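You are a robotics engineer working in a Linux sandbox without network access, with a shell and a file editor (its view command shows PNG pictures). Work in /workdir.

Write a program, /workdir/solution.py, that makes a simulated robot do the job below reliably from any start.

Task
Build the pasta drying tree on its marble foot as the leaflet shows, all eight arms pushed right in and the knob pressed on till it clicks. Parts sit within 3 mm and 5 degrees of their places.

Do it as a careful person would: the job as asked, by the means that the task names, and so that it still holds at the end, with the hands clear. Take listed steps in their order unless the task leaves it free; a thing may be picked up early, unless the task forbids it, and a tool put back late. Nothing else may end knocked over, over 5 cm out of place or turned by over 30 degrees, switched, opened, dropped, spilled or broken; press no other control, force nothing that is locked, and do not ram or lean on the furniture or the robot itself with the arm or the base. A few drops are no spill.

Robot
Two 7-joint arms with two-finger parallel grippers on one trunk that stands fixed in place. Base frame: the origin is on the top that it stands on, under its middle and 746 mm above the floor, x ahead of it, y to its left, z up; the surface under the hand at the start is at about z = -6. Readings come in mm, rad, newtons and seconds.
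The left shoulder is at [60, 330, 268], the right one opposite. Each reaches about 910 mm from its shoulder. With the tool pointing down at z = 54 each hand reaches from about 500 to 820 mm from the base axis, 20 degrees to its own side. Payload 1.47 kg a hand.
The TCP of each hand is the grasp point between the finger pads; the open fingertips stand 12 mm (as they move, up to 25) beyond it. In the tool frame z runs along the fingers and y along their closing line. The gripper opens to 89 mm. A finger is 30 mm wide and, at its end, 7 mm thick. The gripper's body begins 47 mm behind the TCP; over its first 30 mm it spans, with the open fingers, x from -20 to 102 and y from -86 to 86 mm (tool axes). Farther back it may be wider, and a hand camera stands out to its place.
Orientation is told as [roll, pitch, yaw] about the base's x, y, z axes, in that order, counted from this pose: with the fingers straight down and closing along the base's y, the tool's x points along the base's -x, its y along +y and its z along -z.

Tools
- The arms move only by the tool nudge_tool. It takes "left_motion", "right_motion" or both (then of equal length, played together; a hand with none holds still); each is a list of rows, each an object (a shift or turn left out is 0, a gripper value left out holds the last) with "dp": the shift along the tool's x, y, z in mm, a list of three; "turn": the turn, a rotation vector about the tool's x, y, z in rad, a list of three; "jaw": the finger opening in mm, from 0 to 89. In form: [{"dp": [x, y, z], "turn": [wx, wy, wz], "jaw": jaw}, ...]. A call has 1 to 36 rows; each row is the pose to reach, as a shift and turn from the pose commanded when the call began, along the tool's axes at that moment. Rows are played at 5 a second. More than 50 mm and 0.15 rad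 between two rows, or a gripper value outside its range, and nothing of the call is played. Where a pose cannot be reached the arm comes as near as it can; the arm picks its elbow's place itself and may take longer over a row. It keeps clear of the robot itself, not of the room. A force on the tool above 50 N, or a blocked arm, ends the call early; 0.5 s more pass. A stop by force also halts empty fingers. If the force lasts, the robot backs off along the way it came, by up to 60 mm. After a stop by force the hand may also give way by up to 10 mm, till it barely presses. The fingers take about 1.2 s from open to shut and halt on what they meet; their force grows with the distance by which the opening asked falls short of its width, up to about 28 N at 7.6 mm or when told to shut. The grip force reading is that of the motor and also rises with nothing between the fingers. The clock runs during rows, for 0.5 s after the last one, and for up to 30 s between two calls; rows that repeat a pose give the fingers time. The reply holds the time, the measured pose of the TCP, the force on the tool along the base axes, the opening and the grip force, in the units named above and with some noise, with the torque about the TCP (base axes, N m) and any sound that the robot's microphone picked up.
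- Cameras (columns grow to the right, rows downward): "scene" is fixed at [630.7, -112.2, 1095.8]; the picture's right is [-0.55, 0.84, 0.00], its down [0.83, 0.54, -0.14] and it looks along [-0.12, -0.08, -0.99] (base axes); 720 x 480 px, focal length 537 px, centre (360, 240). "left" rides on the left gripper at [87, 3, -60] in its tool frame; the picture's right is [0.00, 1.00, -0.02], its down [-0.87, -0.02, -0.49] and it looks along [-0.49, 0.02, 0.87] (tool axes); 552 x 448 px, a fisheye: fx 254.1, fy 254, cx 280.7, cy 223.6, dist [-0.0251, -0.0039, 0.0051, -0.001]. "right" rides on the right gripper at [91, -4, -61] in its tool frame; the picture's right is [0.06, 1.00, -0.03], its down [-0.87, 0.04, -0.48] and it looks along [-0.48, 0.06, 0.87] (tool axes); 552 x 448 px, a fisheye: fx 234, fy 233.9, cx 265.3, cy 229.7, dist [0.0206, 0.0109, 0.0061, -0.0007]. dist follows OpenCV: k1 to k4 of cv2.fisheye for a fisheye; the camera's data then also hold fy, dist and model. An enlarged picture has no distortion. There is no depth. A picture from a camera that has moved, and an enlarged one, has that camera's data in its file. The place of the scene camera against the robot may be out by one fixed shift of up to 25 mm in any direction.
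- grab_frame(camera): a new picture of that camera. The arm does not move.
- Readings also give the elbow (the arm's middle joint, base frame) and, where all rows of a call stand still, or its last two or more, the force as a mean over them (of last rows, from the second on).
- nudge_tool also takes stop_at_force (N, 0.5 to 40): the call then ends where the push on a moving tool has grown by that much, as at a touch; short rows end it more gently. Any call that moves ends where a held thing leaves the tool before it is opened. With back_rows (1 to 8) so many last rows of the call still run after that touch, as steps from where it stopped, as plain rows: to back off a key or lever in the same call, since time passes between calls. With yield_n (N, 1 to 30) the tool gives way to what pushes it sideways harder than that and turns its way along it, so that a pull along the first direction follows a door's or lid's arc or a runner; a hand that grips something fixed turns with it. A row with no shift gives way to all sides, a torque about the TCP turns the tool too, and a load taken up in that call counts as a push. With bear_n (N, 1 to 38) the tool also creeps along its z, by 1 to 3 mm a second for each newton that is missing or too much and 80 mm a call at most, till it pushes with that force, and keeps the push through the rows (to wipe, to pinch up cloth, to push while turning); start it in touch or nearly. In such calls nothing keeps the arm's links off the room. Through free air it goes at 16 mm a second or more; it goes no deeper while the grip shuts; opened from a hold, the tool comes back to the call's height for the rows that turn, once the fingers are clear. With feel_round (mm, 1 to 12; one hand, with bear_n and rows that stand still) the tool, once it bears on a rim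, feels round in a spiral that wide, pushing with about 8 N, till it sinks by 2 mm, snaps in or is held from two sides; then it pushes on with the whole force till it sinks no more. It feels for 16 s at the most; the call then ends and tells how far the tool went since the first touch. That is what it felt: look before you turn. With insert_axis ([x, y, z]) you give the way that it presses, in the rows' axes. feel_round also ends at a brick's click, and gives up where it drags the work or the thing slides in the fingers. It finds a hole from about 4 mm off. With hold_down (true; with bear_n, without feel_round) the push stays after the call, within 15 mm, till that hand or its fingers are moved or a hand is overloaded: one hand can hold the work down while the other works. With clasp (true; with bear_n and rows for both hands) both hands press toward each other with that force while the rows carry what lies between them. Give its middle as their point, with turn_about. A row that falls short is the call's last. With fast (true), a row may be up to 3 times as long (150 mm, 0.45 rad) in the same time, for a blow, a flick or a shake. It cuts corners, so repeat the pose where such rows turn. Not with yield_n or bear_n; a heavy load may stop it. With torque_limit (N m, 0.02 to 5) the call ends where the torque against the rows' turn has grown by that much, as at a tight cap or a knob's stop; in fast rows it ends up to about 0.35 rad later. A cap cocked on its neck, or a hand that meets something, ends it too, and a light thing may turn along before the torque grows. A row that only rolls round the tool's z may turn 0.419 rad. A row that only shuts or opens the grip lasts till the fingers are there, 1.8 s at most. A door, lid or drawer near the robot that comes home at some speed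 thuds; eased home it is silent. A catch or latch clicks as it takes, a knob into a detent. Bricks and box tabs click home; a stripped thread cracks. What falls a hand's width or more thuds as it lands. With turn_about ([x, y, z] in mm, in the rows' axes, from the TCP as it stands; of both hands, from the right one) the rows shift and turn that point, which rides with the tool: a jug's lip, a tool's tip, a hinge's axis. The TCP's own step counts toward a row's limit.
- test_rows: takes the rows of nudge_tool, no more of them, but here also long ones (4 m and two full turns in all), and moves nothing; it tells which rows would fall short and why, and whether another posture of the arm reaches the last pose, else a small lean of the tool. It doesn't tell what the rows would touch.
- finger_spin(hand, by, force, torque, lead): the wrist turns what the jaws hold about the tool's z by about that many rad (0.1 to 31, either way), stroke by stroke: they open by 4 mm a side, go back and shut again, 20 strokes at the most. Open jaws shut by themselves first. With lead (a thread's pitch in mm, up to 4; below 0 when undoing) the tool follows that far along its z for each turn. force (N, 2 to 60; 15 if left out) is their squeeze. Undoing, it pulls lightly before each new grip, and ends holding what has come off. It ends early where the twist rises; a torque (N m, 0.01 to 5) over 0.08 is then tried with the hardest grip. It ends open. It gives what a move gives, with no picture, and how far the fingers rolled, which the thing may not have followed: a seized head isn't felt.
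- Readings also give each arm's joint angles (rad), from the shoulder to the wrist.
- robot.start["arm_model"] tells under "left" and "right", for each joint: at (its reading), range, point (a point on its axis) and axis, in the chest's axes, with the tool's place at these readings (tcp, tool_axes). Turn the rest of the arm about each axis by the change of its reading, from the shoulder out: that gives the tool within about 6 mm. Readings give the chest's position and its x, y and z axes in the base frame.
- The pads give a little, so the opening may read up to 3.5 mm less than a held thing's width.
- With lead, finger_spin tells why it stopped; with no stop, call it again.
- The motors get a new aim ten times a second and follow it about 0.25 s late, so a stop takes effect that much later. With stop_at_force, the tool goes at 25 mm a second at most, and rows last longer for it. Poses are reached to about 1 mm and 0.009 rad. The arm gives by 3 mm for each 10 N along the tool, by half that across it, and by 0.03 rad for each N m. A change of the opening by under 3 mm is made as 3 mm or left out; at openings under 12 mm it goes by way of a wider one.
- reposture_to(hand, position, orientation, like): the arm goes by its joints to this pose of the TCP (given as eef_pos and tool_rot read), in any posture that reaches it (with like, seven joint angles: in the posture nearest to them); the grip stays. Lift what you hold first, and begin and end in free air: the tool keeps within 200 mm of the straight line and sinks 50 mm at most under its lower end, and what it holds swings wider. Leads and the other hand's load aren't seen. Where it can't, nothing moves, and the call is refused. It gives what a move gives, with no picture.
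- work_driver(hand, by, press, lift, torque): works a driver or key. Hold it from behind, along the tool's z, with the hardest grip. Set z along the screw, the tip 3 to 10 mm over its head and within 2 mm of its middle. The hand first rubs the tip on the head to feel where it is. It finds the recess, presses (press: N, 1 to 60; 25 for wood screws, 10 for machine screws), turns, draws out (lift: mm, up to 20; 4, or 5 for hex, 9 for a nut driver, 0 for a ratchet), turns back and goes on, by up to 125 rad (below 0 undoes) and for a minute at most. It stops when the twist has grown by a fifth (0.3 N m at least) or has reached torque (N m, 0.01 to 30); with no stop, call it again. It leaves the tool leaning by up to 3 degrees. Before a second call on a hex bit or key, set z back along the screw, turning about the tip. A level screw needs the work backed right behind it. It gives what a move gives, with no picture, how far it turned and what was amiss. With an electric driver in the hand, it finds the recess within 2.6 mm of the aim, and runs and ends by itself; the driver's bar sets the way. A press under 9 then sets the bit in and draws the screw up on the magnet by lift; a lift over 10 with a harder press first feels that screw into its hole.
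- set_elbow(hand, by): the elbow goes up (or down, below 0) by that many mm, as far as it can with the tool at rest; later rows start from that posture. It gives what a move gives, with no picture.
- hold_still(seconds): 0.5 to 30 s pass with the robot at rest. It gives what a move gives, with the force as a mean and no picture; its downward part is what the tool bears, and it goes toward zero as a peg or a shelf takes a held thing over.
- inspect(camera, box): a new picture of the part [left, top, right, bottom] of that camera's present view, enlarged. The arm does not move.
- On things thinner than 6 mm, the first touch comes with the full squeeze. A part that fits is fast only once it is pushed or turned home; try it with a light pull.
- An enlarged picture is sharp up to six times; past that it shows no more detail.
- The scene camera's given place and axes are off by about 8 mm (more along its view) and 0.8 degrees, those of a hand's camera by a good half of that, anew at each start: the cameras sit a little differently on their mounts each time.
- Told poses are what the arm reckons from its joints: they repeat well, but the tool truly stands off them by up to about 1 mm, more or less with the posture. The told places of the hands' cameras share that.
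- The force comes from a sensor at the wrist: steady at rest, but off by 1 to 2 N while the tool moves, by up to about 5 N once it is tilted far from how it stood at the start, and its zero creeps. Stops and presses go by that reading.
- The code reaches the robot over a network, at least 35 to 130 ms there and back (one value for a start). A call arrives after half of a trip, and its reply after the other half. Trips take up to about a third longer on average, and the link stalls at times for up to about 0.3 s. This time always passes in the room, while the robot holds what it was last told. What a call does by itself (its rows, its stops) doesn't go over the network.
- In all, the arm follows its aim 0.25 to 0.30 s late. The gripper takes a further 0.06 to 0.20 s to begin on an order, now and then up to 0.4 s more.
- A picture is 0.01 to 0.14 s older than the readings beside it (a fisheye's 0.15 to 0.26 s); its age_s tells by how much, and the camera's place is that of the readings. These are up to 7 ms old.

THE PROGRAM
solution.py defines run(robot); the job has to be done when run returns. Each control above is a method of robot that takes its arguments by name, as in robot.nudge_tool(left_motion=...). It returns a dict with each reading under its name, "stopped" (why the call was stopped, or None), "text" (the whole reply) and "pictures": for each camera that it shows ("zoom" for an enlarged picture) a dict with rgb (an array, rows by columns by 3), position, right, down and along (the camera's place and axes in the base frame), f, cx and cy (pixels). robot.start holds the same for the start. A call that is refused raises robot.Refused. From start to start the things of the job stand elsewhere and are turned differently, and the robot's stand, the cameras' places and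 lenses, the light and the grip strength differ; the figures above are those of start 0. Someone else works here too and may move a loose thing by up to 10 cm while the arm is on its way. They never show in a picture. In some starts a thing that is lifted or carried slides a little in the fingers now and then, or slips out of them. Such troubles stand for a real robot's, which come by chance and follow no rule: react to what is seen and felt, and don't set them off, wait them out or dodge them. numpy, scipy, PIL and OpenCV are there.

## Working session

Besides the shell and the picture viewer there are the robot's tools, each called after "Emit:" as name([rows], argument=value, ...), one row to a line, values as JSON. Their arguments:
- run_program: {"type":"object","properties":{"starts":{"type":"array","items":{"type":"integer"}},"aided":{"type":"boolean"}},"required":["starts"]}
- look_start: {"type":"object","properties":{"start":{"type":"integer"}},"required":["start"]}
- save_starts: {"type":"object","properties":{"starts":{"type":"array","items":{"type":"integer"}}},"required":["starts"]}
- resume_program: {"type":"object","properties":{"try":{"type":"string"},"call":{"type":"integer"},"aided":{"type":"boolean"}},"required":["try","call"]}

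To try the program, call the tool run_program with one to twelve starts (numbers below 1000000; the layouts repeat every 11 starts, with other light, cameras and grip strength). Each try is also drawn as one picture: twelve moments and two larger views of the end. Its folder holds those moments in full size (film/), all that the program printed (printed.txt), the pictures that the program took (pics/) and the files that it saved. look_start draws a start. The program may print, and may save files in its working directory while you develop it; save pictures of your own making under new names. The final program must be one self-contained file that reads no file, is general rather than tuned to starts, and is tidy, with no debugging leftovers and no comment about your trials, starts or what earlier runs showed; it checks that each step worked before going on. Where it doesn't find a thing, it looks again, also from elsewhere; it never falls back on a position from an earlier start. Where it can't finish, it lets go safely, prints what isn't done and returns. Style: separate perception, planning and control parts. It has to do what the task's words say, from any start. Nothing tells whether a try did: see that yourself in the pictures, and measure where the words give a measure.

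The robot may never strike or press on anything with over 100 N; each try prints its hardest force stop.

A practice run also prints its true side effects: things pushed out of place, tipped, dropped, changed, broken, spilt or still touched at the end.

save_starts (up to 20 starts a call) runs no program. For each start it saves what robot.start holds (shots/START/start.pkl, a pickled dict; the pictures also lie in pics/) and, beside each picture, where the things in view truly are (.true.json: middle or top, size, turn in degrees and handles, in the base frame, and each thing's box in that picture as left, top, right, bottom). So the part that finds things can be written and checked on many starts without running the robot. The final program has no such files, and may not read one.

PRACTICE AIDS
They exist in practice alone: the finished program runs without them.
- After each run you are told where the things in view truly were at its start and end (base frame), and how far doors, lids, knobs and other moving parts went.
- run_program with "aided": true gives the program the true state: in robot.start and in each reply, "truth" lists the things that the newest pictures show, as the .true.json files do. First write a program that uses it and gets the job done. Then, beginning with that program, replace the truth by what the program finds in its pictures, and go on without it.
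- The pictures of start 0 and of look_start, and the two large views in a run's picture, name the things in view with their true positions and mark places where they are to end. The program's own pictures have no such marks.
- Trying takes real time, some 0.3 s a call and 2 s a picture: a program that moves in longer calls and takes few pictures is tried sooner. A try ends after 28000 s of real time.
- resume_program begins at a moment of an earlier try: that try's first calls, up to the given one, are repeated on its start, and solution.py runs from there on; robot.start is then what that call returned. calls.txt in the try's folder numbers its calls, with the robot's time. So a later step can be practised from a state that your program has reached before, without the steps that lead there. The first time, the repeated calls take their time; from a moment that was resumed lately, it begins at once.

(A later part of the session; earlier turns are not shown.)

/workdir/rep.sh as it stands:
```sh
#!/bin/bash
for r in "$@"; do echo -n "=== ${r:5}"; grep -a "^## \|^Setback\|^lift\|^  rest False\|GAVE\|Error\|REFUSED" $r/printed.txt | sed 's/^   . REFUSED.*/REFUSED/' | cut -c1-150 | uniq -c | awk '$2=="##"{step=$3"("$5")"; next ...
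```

Emit:
run_program(starts=[43,34,35,40,20,28,38], aided=true)

```text
start 43: the program ran to its end; ended at 1785 s after 964 calls; force stops 0; side effects: none; picture: runs/041_start43/film.png
truly, at the start (base frame, mm): marble foot middle [349.0, -126.0, 7.0], turned 162.0 degrees; square post middle [446.0, -14.0, 7.0], turned -92.0 degrees; round head middle [333.0, -391.0, 32.0], turned 139.0 degrees; dowel arm middle [601.0, -298.0, 11.0], turned -155.0 degrees; dowel arm middle [578.0, -265.0, 11.0], turned -155.0 degrees; dowel arm middle [561.0, -228.0, 11.0], turned -155.0 degrees; dowel arm middle [546.0, -183.0, 11.0], turned -163.0 degrees; dowel arm middle [229.0, 46.0, 11.0], turned -163.0 degrees; dowel arm middle [217.0, 85.0, 11.0], turned -163.0 degrees; dowel arm middle [214.0, 126.0, 11.0], turned -163.0 degrees; dowel arm middle [194.0, 162.0, 11.0], turned -163.0 degrees; green knob middle [114.0, -166.0, 8.0], turned -125.0 degrees; leaflet middle [327.0, -605.0, 127.0], turned 142.0 degrees; dowel rest middle [569.0, -246.0, 3.0], turned 115.0 degrees; dowel rest middle [211.0, 104.0, 3.0], turned 107.0 degrees
truly, at the end (base frame, mm): marble foot middle [351.0, -130.0, 7.0], turned -111.0 degrees; square post middle [351.0, -130.0, 87.0], turned -21.0 degrees; round head middle [352.0, -130.0, 191.0], turned -111.0 degrees; dowel arm middle [314.0, -45.0, 196.0], turned 114.0 degrees; dowel arm middle [268.0, -171.0, 194.0], turned 26.0 degrees; dowel arm middle [390.0, -215.0, 195.0], turned 114.0 degrees; dowel arm middle [264.0, -97.0, 195.0], turned 160.0 degrees; dowel arm middle [439.0, -164.0, 195.0], turned 159.0 degrees; dowel arm middle [319.0, -218.0, 195.0], turned 69.0 degrees; dowel arm middle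 [385.0, -43.0, 195.0], turned -111.0 degrees; dowel arm middle [437.0, -92.0, 195.0], turned -156.0 degrees; green knob middle [352.0, -130.0, 232.0], turned -178.0 degrees; leaflet middle [327.0, -605.0, 127.0], turned 142.0 degrees; dowel rest middle [567.0, -242.0, 3.0], turned 111.0 degrees
he measured one']
    stops [ 2.2 -5.9]
   . 958 square_head nud r 1778.5 [ 351.5 -130.4  232. ] F [0.  0.  0.5] M [-0.1, 0.04, 0.0] o 28.9  
   . 959 let_go nud r 1780.2 [ 351.5 -130.4  232. ] F [0.2 0.2 0.4] M [-0.07, 0.0, 0.0] o 49.6  
   . 960 let_go nud r 1781.8 [ 351.6 -130.6  297. ] F [-0.1  0.2  0.7] M [-0.06, 0.04, -0.01] o 49.6  
   . 961 park rep r 1784.2 [ 429.7 -356.1  370.1] F [0.3 0.6 0.2] M [-0.13, 0.07, -0.01] o 49.6 dq 0.01 
                                                                                                                                                                                                                                                                                                                                                                                                                                                                                                                                                                                                                                                                                                                                                                                                                                                                                                                                                                                                                                                                                                                                                                                                                                                                                                                                                                                                                                                                                                                                                                                                                                                                                                                        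                                                                                                                                                                                                                                                                                                                                                        
## end call 961 t 1784.2 real 2730 cpu 119 filled 8

start 34: the program ran to its end; ended at 2527 s after 1189 calls; force stops 0; side effects: none; picture: runs/041_start34/film.png
truly, at the start (base frame, mm): marble foot middle [394.0, -92.0, 4.0], turned -12.0 degrees; square post middle [498.0, 45.0, 4.0], turned 29.0 degrees; round head middle [555.0, -356.0, 28.0], turned 164.0 degrees; dowel arm middle [758.0, -275.0, 5.0], turned -145.0 degrees; dowel arm middle [736.0, -242.0, 8.0], turned -145.0 degrees; dowel arm middle [713.0, -209.0, 8.0], turned -145.0 degrees; dowel arm middle [690.0, -176.0, 5.0], turned -145.0 degrees; dowel arm middle [237.0, 22.0, 8.0], turned -127.0 degrees; dowel arm middle [198.0, 47.0, 8.0], turned -120.0 degrees; dowel arm middle [163.0, 67.0, 8.0], turned -120.0 degrees; dowel arm middle [127.0, 87.0, 8.0], turned -120.0 degrees; green knob middle [289.0, -32.0, 5.0], turned 138.0 degrees; leaflet middle [449.0, -616.0, 123.0], turned 140.0 degrees; dowel rest middle [180.0, 57.0, 0.0], turned 150.0 degrees; dowel rest middle [720.0, -227.0, 0.0], turned 102.0 degrees
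truly, at the end (base frame, mm): marble foot middle [394.0, -96.0, 4.0], turned -123.0 degrees; square post middle [394.0, -96.0, 83.0], turned 146.0 degrees; round head middle [394.0, -96.0, 188.0], turned 148.0 degrees; dowel arm middle [374.0, -4.0, 193.0], turned 103.0 degrees; dowel arm middle [486.0, -75.0, 192.0], turned 12.0 degrees; dowel arm middle [444.0, -17.0, 191.0], turned 58.0 degrees; dowel arm middle [415.0, -187.0, 193.0], turned -78.0 degrees; dowel arm middle [473.0, -146.0, 192.0], turned 148.0 degrees; dowel arm middle [315.0, -46.0, 191.0], turned -32.0 degrees; dowel arm middle [344.0, -174.0, 192.0], turned 57.0 degrees; dowel arm middle [303.0, -116.0, 193.0], turned 13.0 degrees; green knob middle [394.0, -96.0, 228.0], turned 42.0 degrees; leaflet middle [449.0, -616.0, 123.0], turned 140.0 degrees
d one']
    stops [ 1.  -7.3]
   . 1183 square_head nud r 2522.1 [394.6 -95.5 228.8] F [-0.6  0.2  0.8] M [-0.02, -0.09, 0.02] o 28.3  
   . 1184 let_go nud r 2523.7 [394.6 -95.5 228.8] F [-0.7  0.1  0.7] M [-0.02, -0.09, 0.03] o 49.7  
   . 1185 let_go nud r 2525.3 [394.3 -96.1 293.9] F [-0.8 -0.1  0.4] M [-0.01, -0.06, 0.02] o 49.7  
   . 1186 park rep r 2526.8 [ 429.1 -358.3  370.5] F [-0.4 -0.5  0.2] M [0.05, -0.04, 0.01] o 49.7 dq 0.01 
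                                                                                                                                                                                                                                                                                                                                                                                                                                                                                                                                                                                                                                                                                                                                                                                                                                                                                                                                                                                                                                                                                                                                                                                                                                                                                                                                                                                                                                                                                                                                                                                                                                                                                                                                                                                                                                                                                                                                                                                                                                                                                
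## end call 1186 t 2526.8 real 4088 cpu 949 filled 8

start 35: the program ran to its end; ended at 1284 s after 748 calls; force stops 0; side effects: none; picture: runs/041_start35/film.png
truly, at the start (base frame, mm): marble foot middle [366.0, -98.0, 6.0], turned 26.0 degrees; square post middle [376.0, 114.0, 6.0], turned 41.0 degrees; round head middle [484.0, -317.0, 30.0], turned 143.0 degrees; dowel arm middle [678.0, -294.0, 10.0], turned -135.0 degrees; dowel arm middle [664.0, -272.0, 10.0], turned -135.0 degrees; dowel arm middle [623.0, -239.0, 10.0], turned -135.0 degrees; dowel arm middle [595.0, -211.0, 10.0], turned -135.0 degrees; dowel arm middle [224.0, 126.0, 10.0], turned -139.0 degrees; dowel arm middle [198.0, 156.0, 10.0], turned -139.0 degrees; dowel arm middle [172.0, 186.0, 10.0], turned -139.0 degrees; dowel arm middle [138.0, 232.0, 6.0], turned -145.0 degrees; green knob middle [182.0, -158.0, 8.0], turned 26.0 degrees; dowel rest middle [636.0, -253.0, 2.0], turned 135.0 degrees; leaflet middle [335.0, -579.0, 124.0], turned 128.0 degrees; dowel rest middle [185.0, 171.0, 2.0], turned 131.0 degrees
truly, at the end (base frame, mm): marble foot middle [366.0, -102.0, 6.0], turned 173.0 degrees; square post middle [366.0, -102.0, 84.0], turned -8.0 degrees; round head middle [366.0, -103.0, 185.0], turned -7.0 degrees; dowel arm middle [422.0, -174.0, 190.0], turned -52.0 degrees; dowel arm middle [437.0, -47.0, 190.0], turned 38.0 degrees; dowel arm middle [456.0, -114.0, 189.0], turned -7.0 degrees; dowel arm middle [377.0, -13.0, 188.0], turned 83.0 degrees; dowel arm middle [355.0, -192.0, 189.0], turned 83.0 degrees; dowel arm middle [276.0, -92.0, 188.0], turned -7.0 degrees; dowel arm middle [295.0, -158.0, 189.0], turned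 38.0 degrees; dowel arm middle [310.0, -31.0, 190.0], turned -52.0 degrees; green knob middle [366.0, -103.0, 224.0], turned 169.0 degrees; leaflet middle [335.0, -579.0, 124.0], turned 128.0 degrees; dowel rest middle [636.0, -252.0, 2.0], turned 135.0 degrees
 [ 1.1 -0.1  0.7] M [0.06, 0.17, 0.0] o 27.4  
   . 742 let_go nud l 1278.3 [ 366.  -102.9  225. ] F [ 1.  -0.2  0.7] M [0.06, 0.16, 0.0] o 49.6  
   . 743 let_go nud l 1279.9 [ 365.8 -102.9  289.6] F [ 0.8 -0.1  0.9] M [0.06, 0.16, 0.0] o 49.6  
   . 744 park rep l 1281.3 [469.7 137.6 340. ] F [1.3 0.2 0.6] M [0.01, 0.2, 0.0] o 49.6 dq 0.01 
   . 745 park rep l 1283.4 [430.4 355.8 370.2] F [ 1.  -0.2  0.6] M [0.04, 0.17, 0.01] o 49.6 dq 0.01 
                                                                                                                                                                                                                                                                                                                                                                                                                                                                                                                                                                                                                                                                                                                                                                                                                                                                                                                                                                                                                                                                                                                                                                                                                                                                                                                                                                                                                                                                                                                                                                                                                                                                                                                                                         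                                                                                                                                                                                                                                                                                                                       
## end call 745 t 1283.4 real 2009 cpu 79 filled 8

start 40: the program ran to its end; ended at 1240 s after 746 calls; force stops 0; side effects: none; picture: runs/041_start40/film.png
truly, at the start (base frame, mm): marble foot middle [431.0, -69.0, 9.0], turned 162.0 degrees; square post middle [520.0, 50.0, 9.0], turned 47.0 degrees; round head middle [416.0, -339.0, 34.0], turned -69.0 degrees; dowel arm middle [681.0, -183.0, 13.0], turned -128.0 degrees; dowel arm middle [649.0, -158.0, 13.0], turned -128.0 degrees; dowel arm middle [618.0, -134.0, 13.0], turned -128.0 degrees; dowel arm middle [587.0, -109.0, 13.0], turned -128.0 degrees; dowel arm middle [225.0, 162.0, 11.0], turned -96.0 degrees; dowel arm middle [186.0, 167.0, 13.0], turned -96.0 degrees; dowel arm middle [146.0, 171.0, 13.0], turned -96.0 degrees; dowel arm middle [107.0, 175.0, 10.0], turned -96.0 degrees; green knob middle [203.0, -2.0, 11.0], turned 63.0 degrees; leaflet middle [316.0, -494.0, 128.0], turned 138.0 degrees; dowel rest middle [165.0, 165.0, 5.0], turned 152.0 degrees; dowel rest middle [634.0, -146.0, 5.0], turned 142.0 degrees
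truly, at the end (base frame, mm): marble foot middle [433.0, -74.0, 9.0], turned 69.0 degrees; square post middle [433.0, -74.0, 88.0], turned 157.0 degrees; round head middle [433.0, -74.0, 191.0], turned -112.0 degrees; dowel arm middle [469.0, -159.0, 196.0], turned -67.0 degrees; dowel arm middle [348.0, -111.0, 196.0], turned -157.0 degrees; dowel arm middle [399.0, -160.0, 196.0], turned -112.0 degrees; dowel arm middle [347.0, -40.0, 195.0], turned -22.0 degrees; dowel arm middle [519.0, -108.0, 194.0], turned -21.0 degrees; dowel arm middle [467.0, 12.0, 196.0], turned 68.0 degrees; dowel arm middle [518.0, -38.0, 195.0], turned 23.0 degrees; dowel arm middle [397.0, 11.0, 196.0], turned 113.0 degrees; green knob middle [433.0, -74.0, 231.0], turned 2.0 degrees; leaflet middle [316.0, -494.0, 128.0], turned 138.0 degrees
ow the measured one']
    stops [ 1.1 -7.4]
   . 740 square_head nud r 1233.8 [433.4 -74.9 231.1] F [ 0.4 -0.1  1.1] M [0.04, 0.06, 0.0] o 28.4  
   . 741 let_go nud r 1235.6 [433.4 -74.9 231. ] F [ 0.4 -0.2  1. ] M [0.01, 0.06, 0.01] o 50.4  
   . 742 let_go nud r 1237.2 [433.5 -74.3 296.2] F [ 0.4 -0.2  1.3] M [-0.01, 0.08, 0.01] o 50.4  
   . 743 park rep r 1239.5 [ 429.9 -355.2  370.3] F [ 0.5 -0.2  0.8] M [0.02, 0.08, 0.0] o 50.4 dq 0.01 
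                                                                                                                                                                                                                                                                                                                                                                                                                                                                                                                                                                                                                                                                                                                                                                                                                                                                                                                                                                                                                                                                                                                                                                                                                                                                                                                                                                                                                                                                                                                                                                                                                                                                                                                                                                                                                                                                                                                                                                                                                                                                                
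## end call 743 t 1239.5 real 1999 cpu 75 filled 8

start 20: the program ran to its end; ended at 906 s after 566 calls; force stops 0; side effects: none; picture: runs/041_start20/film.png
truly, at the start (base frame, mm): marble foot middle [295.0, -41.0, 5.0], turned 132.0 degrees; square post middle [425.0, 112.0, 5.0], turned 41.0 degrees; round head middle [463.0, -261.0, 32.0], turned -115.0 degrees; dowel arm middle [701.0, -190.0, 10.0], turned -138.0 degrees; dowel arm middle [671.0, -158.0, 10.0], turned -138.0 degrees; dowel arm middle [642.0, -125.0, 10.0], turned -138.0 degrees; dowel arm middle [612.0, -93.0, 10.0], turned -138.0 degrees; dowel arm middle [235.0, 181.0, 10.0], turned -172.0 degrees; dowel arm middle [229.0, 224.0, 10.0], turned -172.0 degrees; dowel arm middle [222.0, 268.0, 10.0], turned -172.0 degrees; dowel arm middle [210.0, 336.0, 5.0], turned -163.0 degrees; green knob middle [112.0, 37.0, 7.0], turned 105.0 degrees; dowel rest middle [225.0, 246.0, 1.0], turned 98.0 degrees; leaflet middle [342.0, -484.0, 125.0], turned 142.0 degrees
truly, at the end (base frame, mm): marble foot middle [295.0, -41.0, 5.0], turned 132.0 degrees; square post middle [295.0, -41.0, 92.0], turned -138.0 degrees; round head middle [-283.0, -95.0, 10.0], turned 131.0 degrees; dowel arm middle [701.0, -190.0, 10.0], turned -138.0 degrees; dowel arm middle [671.0, -158.0, 10.0], turned -138.0 degrees; dowel arm middle [642.0, -125.0, 10.0], turned -138.0 degrees; dowel arm middle [612.0, -93.0, 10.0], turned -138.0 degrees; dowel arm middle [235.0, 181.0, 10.0], turned -172.0 degrees; dowel arm middle [229.0, 224.0, 10.0], turned -172.0 degrees; dowel arm middle [222.0, 268.0, 10.0], turned -172.0 degrees; dowel arm middle [210.0, 336.0, 5.0], turned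 -163.0 degrees; green knob middle [112.0, 37.0, 7.0], turned 105.0 degrees; leaflet middle [342.0, -484.0, 125.0], turned 142.0 degrees
435.1   65.5] moved [ 3.8 -2.5  5.3] [ 6.2  1.6 10.8] err [ 317.8 -357.3   22.1] yaw 5.8 tilt 145.7/95
  fit collect head n [563] mark 0.16 at [  37.9 -448.    51.1] moved [-2.  -3.  -9.1] [-1.2  2.9  1.4] err [ 335.  -336.     7.3] yaw 5.4 tilt 146.9/95
  fit collect head n [563] mark 0.13 at [  70.8 -444.7   57.4] moved [ 3.  -4.5 -2.8] [ 2.  -7.3  9.7] err [ 326.3 -347.9   18. ] yaw -9.0 tilt 136.8/95
Setback: no head is to be seen.
GAVE UP
                                                                                                                                                                                                                                                                                                                                                                                                                                                                                                                                                                                                                                                                                                                                                                                                                                                                                                                                                                                                                                                                                                                                                                                                                                                                                                                                                                                                                                                                                                                                                                                                                                                                                                                                                                                                                                                                                       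                                                                                                                                                                                         
## end call 563 t 902.9 real 1116 cpu 183 filled 0

start 28: the program ran to its end; ended at 2297 s after 1493 calls; force stops 0; side effects: yd tree arm4 on the floor; picture: runs/041_start28/film.png
truly, at the start (base frame, mm): marble foot middle [417.0, -119.0, 5.0], turned 138.0 degrees; square post middle [525.0, 19.0, 5.0], turned 55.0 degrees; round head middle [462.0, -355.0, 31.0], turned 33.0 degrees; dowel arm middle [683.0, -231.0, 9.0], turned -118.0 degrees; dowel arm middle [646.0, -211.0, 9.0], turned -118.0 degrees; dowel arm middle [608.0, -191.0, 9.0], turned -118.0 degrees; dowel arm middle [571.0, -171.0, 9.0], turned -118.0 degrees; dowel arm middle [274.0, 6.0, 9.0], turned -167.0 degrees; dowel arm middle [265.0, 47.0, 9.0], turned -167.0 degrees; dowel arm middle [255.0, 88.0, 9.0], turned -167.0 degrees; dowel arm middle [245.0, 130.0, 9.0], turned -167.0 degrees; green knob middle [172.0, -132.0, 6.0], turned 43.0 degrees; dowel rest middle [260.0, 68.0, 0.0], turned 103.0 degrees; leaflet middle [298.0, -510.0, 115.0], turned 138.0 degrees; dowel rest middle [627.0, -201.0, 0.0], turned 152.0 degrees
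truly, at the end (base frame, mm): marble foot middle [408.0, -112.0, 5.0], turned -151.0 degrees; square post middle [408.0, -112.0, 89.0], turned -59.0 degrees; round head middle [408.0, -112.0, 199.0], turned -57.0 degrees; dowel arm middle [504.0, -130.0, 205.0], turned -10.0 degrees; dowel arm middle [427.0, -15.0, 204.0], turned 80.0 degrees; dowel arm middle [463.0, -193.0, 204.0], turned 125.0 degrees; dowel arm middle [353.0, -30.0, 203.0], turned -55.0 degrees; dowel arm middle [327.0, -166.0, 205.0], turned 34.0 degrees; dowel arm middle [492.0, -60.0, 204.0], turned -149.0 degrees; dowel arm middle [312.0, -91.0, 205.0], turned -12.0 degrees; green knob middle [172.0, -132.0, 6.0], turned 43.0 degrees; leaflet middle [298.0, -510.0, 115.0], turned 138.0 degrees; dowel rest middle [258.0, 72.0, 0.0], turned 103.0 degrees
750.7 146.4  21.8] moved [-21.6 -14.1   2.7] [ 1.7 -5.9  0.4] err [ 258.7  206.4 -182.2] yaw 3.3 tilt 100.1/5
  fit collect dowel n [1490] mark 0.42 at [797.7 179.1   8.2] moved [-7.4  7.9 -0.3] [-1.3 -2.5 -0.4] err [ 305.7  239.1 -195.8] yaw 2.3 tilt 95.5/5
  fit collect dowel n [1490] mark 0.43 at [783.7 158.4   5. ] moved [-2.4 -0.8 -3.4] [0.8 3.2 0.3] err [ 291.7  218.4 -199. ] yaw 0.2 tilt 85.2/5
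Setback: no dowel is to be seen.
GAVE UP
                                                                                                                                                                                                                                                                                                                                                                                                                                                                                                                                                                                                                                                                                                                                                                                                                                                                                                                                                                                                                                                                                                                                                                                                                                                                                                                                                                                                                                                                                                                                                                                                                                                                                                                                                                                                                                                                                                                                                                                                                                                                                
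## end call 1490 t 2291.7 real 3198 cpu 470 filled 7

start 38: the program ran to its end; ended at 2175 s after 1385 calls; force stops 0; side effects: none; picture: runs/041_start38/film.png
truly, at the start (base frame, mm): marble foot middle [325.0, -178.0, 7.0], turned -81.0 degrees; square post middle [487.0, 33.0, 7.0], turned 134.0 degrees; round head middle [458.0, -310.0, 31.0], turned 140.0 degrees; dowel arm middle [638.0, -278.0, 11.0], turned -143.0 degrees; dowel arm middle [615.0, -247.0, 11.0], turned -143.0 degrees; dowel arm middle [591.0, -215.0, 11.0], turned -143.0 degrees; dowel arm middle [567.0, -184.0, 11.0], turned -143.0 degrees; dowel arm middle [290.0, 134.0, 11.0], turned -177.0 degrees; dowel arm middle [288.0, 173.0, 11.0], turned -177.0 degrees; dowel arm middle [286.0, 213.0, 11.0], turned -177.0 degrees; dowel arm middle [284.0, 252.0, 11.0], turned -177.0 degrees; green knob middle [177.0, -3.0, 8.0], turned -78.0 degrees; dowel rest middle [287.0, 193.0, 3.0], turned 93.0 degrees; leaflet middle [309.0, -545.0, 119.0], turned 124.0 degrees; dowel rest middle [603.0, -231.0, 3.0], turned 127.0 degrees
truly, at the end (base frame, mm): marble foot middle [340.0, -154.0, 7.0], turned -35.0 degrees; square post middle [340.0, -154.0, 84.0], turned -123.0 degrees; round head middle [340.0, -154.0, 186.0], turned -121.0 degrees; dowel arm middle [251.0, -176.0, 191.0], turned 14.0 degrees; dowel arm middle [292.0, -231.0, 191.0], turned 59.0 degrees; dowel arm middle [418.0, -200.0, 190.0], turned 149.0 degrees; dowel arm middle [361.0, -242.0, 191.0], turned 104.0 degrees; dowel arm middle [261.0, -107.0, 190.0], turned -31.0 degrees; dowel arm middle [387.0, -75.0, 190.0], turned -121.0 degrees; dowel arm middle [317.0, -65.0, 191.0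], turned -76.0 degrees; dowel arm middle [428.0, -132.0, 192.0], turned -166.0 degrees; green knob middle [326.0, -126.0, 213.0], turned -169.0 degrees; leaflet middle [304.0, -551.0, 119.0], turned 126.0 degrees; dowel rest middle [602.0, -231.0, 3.0], turned 127.0 degrees
  -77.3 -203.5] yaw 21.7 tilt 8.1/133
  fit collect knob n [1379] mark 0.20 at [ 113.  -193.6   18.2] moved [-1.7  0.1  1.1] [-4.6  4.1 -1.2] err [-206.   -73.8 -204.6] yaw -41.5 tilt 136.0/133
   . 1380 survey rep l 2173.8 [ 258.1 -245.7  339.4] F [-0.5 -0.9  0. ] M [0.11, -0.07, 0.06] o 88.8 dq 0.12 
   . 1381 survey nud l 2174.9 [ 258.1 -245.8  338.3] F [-0.5 -0.8 -0. ] M [0.1, -0.07, 0.06] o 88.8  
Setback: no knob is to be seen.
GAVE UP
                                                                                                                                                                                                                                                                                                                                                                                                                                                                                                                                                                                                                                                                                                                                                                                                                                                                                                                                                                                                                                                                                                                                                                                                                                                                                                                                                                                                                                                                                                                                                                                                                                                                                                                                              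                                                                                                                                                                                                                                                                                                                                  
## end call 1382 t 2174.9 real 2960 cpu 234 filled 8
```

```bash
cd /workdir && ls runs | tail -12 && ./rep.sh runs/041_* 2>&1 | cut -c1-220 | head -150
```

```text
037_start33
037_start34
037_start36
037_start43
039_start33
041_start20
041_start28
041_start34
041_start35
041_start38
041_start40
041_start43
=== 041_start20
 the_head(95) | DROP head at [463, -261, 89]. | DROP head at [256, -73, 226]. | no head is to be seen. x10 | GAVE UP
=== 041_start28
 the_head(104) | DROP head at [409, -110, 220]. | the head slipped out of the fingers.
 arm_1(182) | DROP dowel at [482, -31, 206]. | the dowel slipped out of the fingers. | DROP dowel at [523, 15, 211].
 arm_2(418) | the fingers shut to 0 mm, which is not the dowel. | the fingers met something above the dowel.
 arm_8(814) | the dowel is not where it was. | no dowel is to be seen. x11 | GAVE UP
=== 041_start34
 arm_1(156) | lift [237.7 21.4 8.4] [([180, 57, 0], 150, 0)] [([180, 57, 23], 150, 0)] | rest False 0.24 0.22 | the rest came up with the dowel. | lift [237.6 21. 9.1] [([181, 57, 0], 150, 0)] [([180, 56, 17], 151, 10)] 
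 arm_4(635) | the fingers shut to 13.7 mm, which is not the dowel. | lift [ 714.9 -204.9 8.6] [([725, -223, 0], 108, 0)] [([725, -224, 0], 108, 0)]
 arm_8(954) | the fingers met something above the dowel.
=== 041_start35
=== 041_start38
 arm_1(136) | DROP dowel at [368, -309, 198].
 arm_2(219) | DROP dowel at [320, -27, 195].
 arm_7(567) | the dowel is not where it was.
 arm_8(670) | DROP dowel at [355, -270, 193]. | the dowel is not where it was.
 the_knob(926) | the knob slipped out of the fingers. | no knob is to be seen. x11 | GAVE UP
=== 041_start40
=== 041_start43
 arm_1(131) | lift [ 545.2 -183.4 12.6] [([569, -246, 3], 115, 0)] [([568, -246, 19], 115, 12)] | rest False 0.32 0.20 | the rest came up with the dowel. | lift [ 546.4 -183.7 11.8] [([570, -247, 3], 115, 0)] [([569, -24
```

```bash
cd /workdir && cat /tmp/t.py; echo ------; cat /tmp/t3.py; echo -----; cat /tmp/t4.py; wc -l src/*.py
```

```text
import pickle,sys,numpy as np,glob
def wrap(a,p): return (a+p/2)%p-p/2
rows=[]
for run in sorted(glob.glob('runs/03[4-7]_*')):
    try: e=pickle.load(open(run+'/log.pkl','rb'))[-1]
    except Exception: continue
    if e['f']!='end' or 'setting_the_arms' not in open(run+'/printed.txt',errors='ignore').read(): continue
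    T=list({(t['name'],tuple(np.round(np.array(t['centre'])/6))):t for t in e['truth']}.values()); s=e['world']['scale']
    g=lambda n:[t for t in T if t['name']==n]
    if not g('round head') or not g('marble foot'): continue
    h=g('round head')[0]; c=np.array(h['centre']); o=[]
    D=[d for d in g('dowel arm') if d['centre'][2]>100]
    m=np.median([wrap(d['yaw']-h['yaw'],45) for d in D])
    for d in D:
        v=np.array(d['centre'])-c
        o.append('%3d:a%+.0f z%+.0f r%+.0f'%(d['tilt'],wrap(d['yaw']-h['yaw'],45),v[2]-5.2*s,np.hypot(*v[:2])-97.2*s))
    print(run[5:],' '.join(o))
print(D[0])
------
import re,glob
for run in sorted(glob.glob('runs/0[23][0-9]_*')):
    try: L=open(run+'/printed.txt',errors='ignore').read().split('\n')
    except Exception: continue
    cur=None; out=[]
    for l in L:
        m=re.search(r'fit (sight_dowel|check_hold) dowel.*tilt ([\d.]+)/(\d+)',l)
        if m:
            if cur is None or cur['f']: cur=dict(f=[],p=[]); out.append(cur)
            cur['t']=int(m[3])
        m=re.match(r'    feed \[\s*(\S+)\s+(\S+?)\s*\]',l)
        if m and cur: cur['f'].append((float(m[1]),float(m[2])))
    if any(c['f'] for c in out): print(run[5:],' '.join('%d%s'%(c['t'],'' if c['f'][-1][0]>5 else '!LOOSE') for c in out if c['f']))
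    elif any(c['t']>9 for c in out): print(run[5:],'(nofeed)',[c['t'] for c in out])
-----
import pickle,sys,numpy as np,glob
for run in sorted(glob.glob('runs/0[23][0-9]_*')):
    try: L=pickle.load(open(run+'/log.pkl','rb'))
    except Exception: continue
    out=[]
    for e in L:
        if e['f']=='rest':
            a,b=e['views']; p=e['part'][:3,3]
            tool=min((h[0] for h in a['hands']),key=lambda T:np.linalg.norm(T[:3,3]-p))
            def tl(v,dz):
                T=[t for t in v['truth'] or [] if t['name']=='dowel arm']
                return min(T,key=lambda t:np.linalg.norm(t['centre']-p-[0,0,dz]))['tilt'] if T else -1
            out.append([np.degrees(np.arcsin(tool[2,1])),tl(a,0),tl(b,24),-1,b['n']])
        if e['f']=='fit' and e.get('who')=='sight_dowel' and out:
            p=(e['tool']@e['part'])[:3,3]; T=[t for t in e['views'][0]['truth'] or [] if t['name']=='dowel arm']
            if T: out[-1][3]=min(T,key=lambda t:np.linalg.norm(t['centre']-p))['tilt']; out[-1][4]=e['views'][0]['n']
    o=['(h%.0f %d>%d>%d n%d)'%tuple(x) for x in out if abs(x[0])>3 or x[1]>1 or x[2]>3 or x[3]>6]
    if o: print(run[5:],len(out),*o)
   187 src/a_geometry.py
   473 src/b_perception.py
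   802 src/c_planning.py
   125 src/d_control.py
   766 src/e_job.py
  2353 total
```

```bash
cd /workdir && export OMP_NUM_THREADS=1 OPENBLAS_NUM_THREADS=1; sed -i "s#runs/03\[4-7\]_\*#runs/04[1-9]_*#" /tmp/t.py; sed -i "s#runs/0\[23\]\[0-9\]_\*#runs/04[1-9]_*#" /tmp/t3.py /tmp/t4.py; python3 /tmp/t.py; python3 /tmp/t3.py; python3 /tmp/t4.py; python3 dev/end.py runs/041_*; grep -a "^    roll\|skews" runs/041_*/printed.txt
```

```text
041_start34   5:a+0 z+0 r+1   4:a-1 z-1 r+1   4:a+0 z-2 r+0   6:a-1 z+0 r+0   4:a+0 z-1 r+0   3:a+0 z-2 r+0   4:a-1 z-1 r-1   5:a+0 z+0 r-0
041_start35   5:a+0 z+0 r-0   5:a+0 z+0 r-0   4:a+0 z-1 r+0   4:a+0 z-2 r+0   4:a+0 z-1 r-1   3:a+0 z-2 r+0   5:a+0 z-1 r-1   5:a+0 z+0 r+1
041_start38   5:a+0 z+0 r+1   4:a+0 z+0 r-0   4:a+0 z-1 r-0   5:a+0 z+0 r-0   4:a+0 z-1 r+1   4:a+0 z-1 r+1   5:a+0 z+0 r+1   6:a+0 z+1 r-0
041_start40   5:a+0 z+0 r+0   5:a+0 z+0 r+1   5:a+0 z+0 r+0   4:a+0 z-1 r+0   4:a+1 z-2 r+0   5:a+0 z+0 r+0   4:a+0 z-1 r+0   5:a+0 z+0 r+0
041_start43   5:a+0 z-0 r-0  30:a+2 z-2 r-0   4:a+0 z-1 r-0   3:a+1 z-1 r+0   4:a+0 z-1 r-0   4:a+0 z-1 r+0   4:a+0 z-1 r-0   4:a+0 z-1 r-0
{'name': 'dowel arm', 'centre': [314.0, -45.0, 196.0], 'size': [154.0, 10.0, 10.0], 'yaw': 114.0, 'tilt': 5, 'foot_top_z': [184.0, 207.0]}
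041_start28 5!LOOSE 59 4 5 4 4 5 4
041_start34 6 8 5 4 5 6 4 6
041_start35 5 5 4 5 5 5 4 5
041_start38 5 33 5 5 5 5 5 4
041_start40 4 5 5 5 5 5 5 5
041_start43 5 5 5 5 5 5 21 5
041_start28 9 (h-0 30>30>-1 n282) (h0 60>60>59 n379)
041_start34 15 (h0 0>10>-1 n211) (h0 0>9>-1 n250) (h-0 0>5>-1 n286) (h-0 0>6>-1 n329) (h-0 0>5>-1 n371) (h0 0>5>-1 n414) (h-0 0>7>6 n476) (h-0 7>7>8 n550) (h0 7>7>6 n862) (h10 7>7>6 n1009)
041_start35 8 (h-10 0>1>5 n333) (h-26 6>7>5 n579)
041_start38 11 (h0 34>34>33 n308) (h-0 4>0>4 n713) (h0 11>11>4 n813)
041_start40 8 (h0 7>7>5 n212) (h26 7>7>5 n578)
041_start43 12 (h0 0>12>-1 n166) (h0 0>5>-1 n205) (h0 0>5>-1 n242) (h0 0>5>-1 n279) (h0 0>7>5 n334) (h0 16>16>21 n713)
041_start20 s 1.048 head [-578.  -54.    5.] [-52.0, 71.0] tilt 95 yaw -1.0 post [(0.0, 180)] knob []
     (r+886.7 t-43.4 z-7 a+0 e0) (r+854.2 t-13.0 z-7 a+0 e0) (r+823.6 t+18.5 z-7 a+0 e0) (r+793.1 t+48.9 z-7 a+0 e0) (r+485.0 t-142.9 z-7 a+11 e0) (r+501.3 t-106.1 z-7 a+11 e0) (r+520.0 t-68.3 z-7 a+11 e0) (r+552.9 t-9.6 z-12 a+20 e6)
041_start28 s 1.011 head [  0.   0. 194.] [160.0, 238.0] tilt 0 yaw 4.0 post [(2.0, 0)] knob []
     (r-0.6 t+9.2 z-0 a+6 e5) (r+0.6 t+8.5 z-1 a+6 e5) (r-0.4 t+8.8 z-1 a+6 e5) (r+0.5 t+8.4 z-2 a+6 e5) (r-0.9 t+8.0 z-0 a+5 e6) (r+0.5 t+4.8 z-1 a+2 e5) (r-0.0 t+6.3 z-0 a+4 e6)
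041_start34 s 0.960 head [  0.   0. 184.] [151.0, 225.0] tilt 0 yaw 1.0 post [(-1.0, 180)] knob [(array([ 0. ,  0. , -0.4]), [214.0, 242.0], 0)]
     (r+0.9 t+0.4 z-1 a+1 e5) (r+1.1 t+1.4 z-2 a+0 e4) (r+0.2 t+1.1 z-3 a+1 e4) (r+0.1 t+1.6 z-1 a+0 e5) (r+0.2 t+1.1 z-2 a+1 e4) (r+0.2 t+1.1 z-3 a+1 e3) (r-0.6 t+0.5 z-2 a+0 e4) (r-0.1 t+0.6 z-1 a+1 e5)
041_start35 s 0.931 head [  0.  -1. 179.] [149.0, 221.0] tilt 0 yaw 0.0 post [(-1.0, 180)] knob [(array([ 0. ,  0. , -0.2]), [210.0, 237.0], 0)]
     (r-0.0 t+0.4 z-1 a+0 e5) (r-0.0 t+0.4 z-1 a+0 e5) (r+0.2 t+0.1 z-2 a+0 e4) (r+0.2 t+0.1 z-3 a+0 e4) (r-0.8 t-0.1 z-2 a+0 e4) (r+0.2 t+0.1 z-3 a+0 e3) (r-0.7 t-0.4 z-2 a+0 e5) (r+0.8 t-0.2 z-1 a+0 e5)
041_start38 s 0.936 head [  0.   0. 179.] [150.0, 223.0] tilt 0 yaw 4.0 post [(2.0, 0)] knob [(array([-14. ,  28. , -12.4]), [191.0, 235.0], 133)]
     (r+0.7 t+6.2 z-1 a+4 e5) (r-0.2 t+4.8 z-1 a+4 e4) (r-0.4 t+7.1 z-2 a+4 e4) (r-0.5 t+5.4 z-1 a+4 e5) (r+1.0 t+6.8 z-2 a+4 e4) (r+1.0 t+6.8 z-2 a+4 e4) (r+1.0 t+7.2 z-1 a+4 e5) (r-0.3 t+6.4 z+0 a+4 e5)
041_start40 s 0.948 head [  0.   0. 182.] [154.0, 228.0] tilt 0 yaw -1.0 post [(-2.0, 0)] knob [(array([0. , 0. , 0.1]), [217.0, 244.0], 0)]
     (r+0.1 t-1.7 z-1 a-1 e5) (r+0.5 t-0.8 z-1 a-1 e5) (r+0.3 t-0.9 z-1 a-1 e5) (r+0.3 t-0.9 z-2 a-1 e4) (r+0.3 t-0.9 z-3 a+0 e4) (r+0.3 t-0.9 z-1 a-1 e5) (r+0.1 t-1.7 z-2 a-1 e4) (r+0.1 t-1.7 z-1 a-1 e5)
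041_start43 s 0.962 head [  1.   0. 184.] [154.0, 229.0] tilt 0 yaw 0.0 post [(0.0, 0)] knob [(array([0. , 0. , 0.5]), [218.0, 246.0], 0)]
     (r-0.4 t+0.1 z-1 a+0 e5) (r-0.0 t+3.3 z-3 a+2 e4) (r-0.4 t+0.1 z-2 a+0 e4) (r+0.5 t+0.7 z-2 a+1 e3) (r-0.1 t-0.6 z-2 a+0 e4) (r+0.5 t+0.7 z-2 a+0 e4) (r-0.4 t+0.4 z-2 a+0 e4) (r-0.4 t+0.1 z-2 a+0 e4)
runs/041_start28/printed.txt:    roll [ 0.  3. 14.] False
runs/041_start28/printed.txt:    roll [-6.   3.  13.9] False
runs/041_start28/printed.txt:    roll [ 6.   3.1 13.9] False
runs/041_start28/printed.txt:    roll [-12.    2.5  10.2] False
runs/041_start28/printed.txt:    roll [12.   3.1 14.1] False
runs/041_start28/printed.txt:    roll [-18.    3.2   8. ] True
runs/041_start28/printed.txt:    roll tightest [  0.3 -33.3 -36.   24. ]
runs/041_start34/printed.txt:    roll [ 0.  13.2 13.4] True
runs/041_start34/printed.txt:    roll [-6.  10.9 11.5] True
runs/041_start34/printed.txt:    roll [ 6.   9.7 10.4] True
runs/041_start34/printed.txt:    roll [-12.    8.3   9.1] True
runs/041_start34/printed.txt:    roll [12.   7.6  7.9] True
runs/041_start34/printed.txt:    roll [-18.    2.8  10.4] False
runs/041_start34/printed.txt:    roll tightest [  0.2   8.  -30.   36. ]
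runs/041_start34/printed.txt:    roll [0.  6.9 7. ] True
runs/041_start34/printed.txt:    roll [-6.   6.9  6.9] True
runs/041_start34/printed.txt:    roll [6.  3.  7.3] True
runs/041_start34/printed.txt:    roll [-12.    3.    7.5] True
runs/041_start34/printed.txt:    roll [12.   2.8  7.3] True
runs/041_start34/printed.txt:    roll [-18.    2.6   7.6] True
runs/041_start34/printed.txt:    roll [18.   3.   7.6] True
runs/041_start34/printed.txt:    roll [-24.    3.   14.6] False
runs/041_start34/printed.txt:    roll tightest [  0.2   2.  -36.   30. ]
runs/041_start34/printed.txt:    skews {0: -0.4, 1: -0.2, 2: 0.0, 3: -0.2, 4: -0.1, 5: 0.6, 6: 0.6, 7: 0.3}
runs/041_start35/printed.txt:    skews {0: 0.3, 1: -0.4, 2: -0.1, 3: 0.1, 4: 0.1, 5: 0.3, 7: 0.2}
runs/041_start38/printed.txt:    roll [ 0.   3.3 13.8] False
runs/041_start38/printed.txt:    roll [-6.   2.6 13.3] False
runs/041_start38/printed.txt:    roll [ 6.   2.5 14.2] False
runs/041_start38/printed.txt:    roll [-12.    2.4  13.9] False
runs/041_start38/printed.txt:    roll [12.   2.7  8. ] True
runs/041_start38/printed.txt:    roll tightest [ -0.5  32.  -36.   36. ]
runs/041_start38/printed.txt:    skews {0: 0.3, 1: 0.3, 2: 0.1, 3: 0.5, 4: -0.6, 6: -0.2, 7: -0.2}
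runs/041_start40/printed.txt:    skews {0: 0.5, 2: 0.3, 3: 0.5, 5: 0.3, 6: 0.6, 7: 0.3}
runs/041_start43/printed.txt:    roll [0.  6.9 7.7] True
runs/041_start43/printed.txt:    roll [-6.   6.9  7.6] True
runs/041_start43/printed.txt:    roll [6.  4.1 7.7] True
runs/041_start43/printed.txt:    roll [-12.    3.5   8. ] True
runs/041_start43/printed.txt:    roll [12.   7.2  7.9] True
runs/041_start43/printed.txt:    roll [-18.    4.1   8.4] True
runs/041_start43/printed.txt:    roll [18.   6.8  7.8] True
runs/041_start43/printed.txt:    roll [-24.    2.9  14.4] False
runs/041_start43/printed.txt:    roll tightest [  0.1   2.  -36.   36. ]
runs/041_start43/printed.txt:    skews {0: 0.2, 1: 0.2, 2: 0.8, 3: 2.5, 4: 0.5, 5: 0.4, 6: -0.3, 7: 0.5}
runs/041_start43/printed.txt:    skews {0: -1.5, 1: -1.7, 2: -1.1, 3: 0.0, 4: -1.3, 5: -1.4, 6: -2.1, 7: -1.5}
runs/041_start43/printed.txt:    skews {0: -0.4, 1: -0.6, 2: -0.0, 3: 1.6, 4: -0.2, 5: -0.3, 6: -1.1, 7: -0.4}
```

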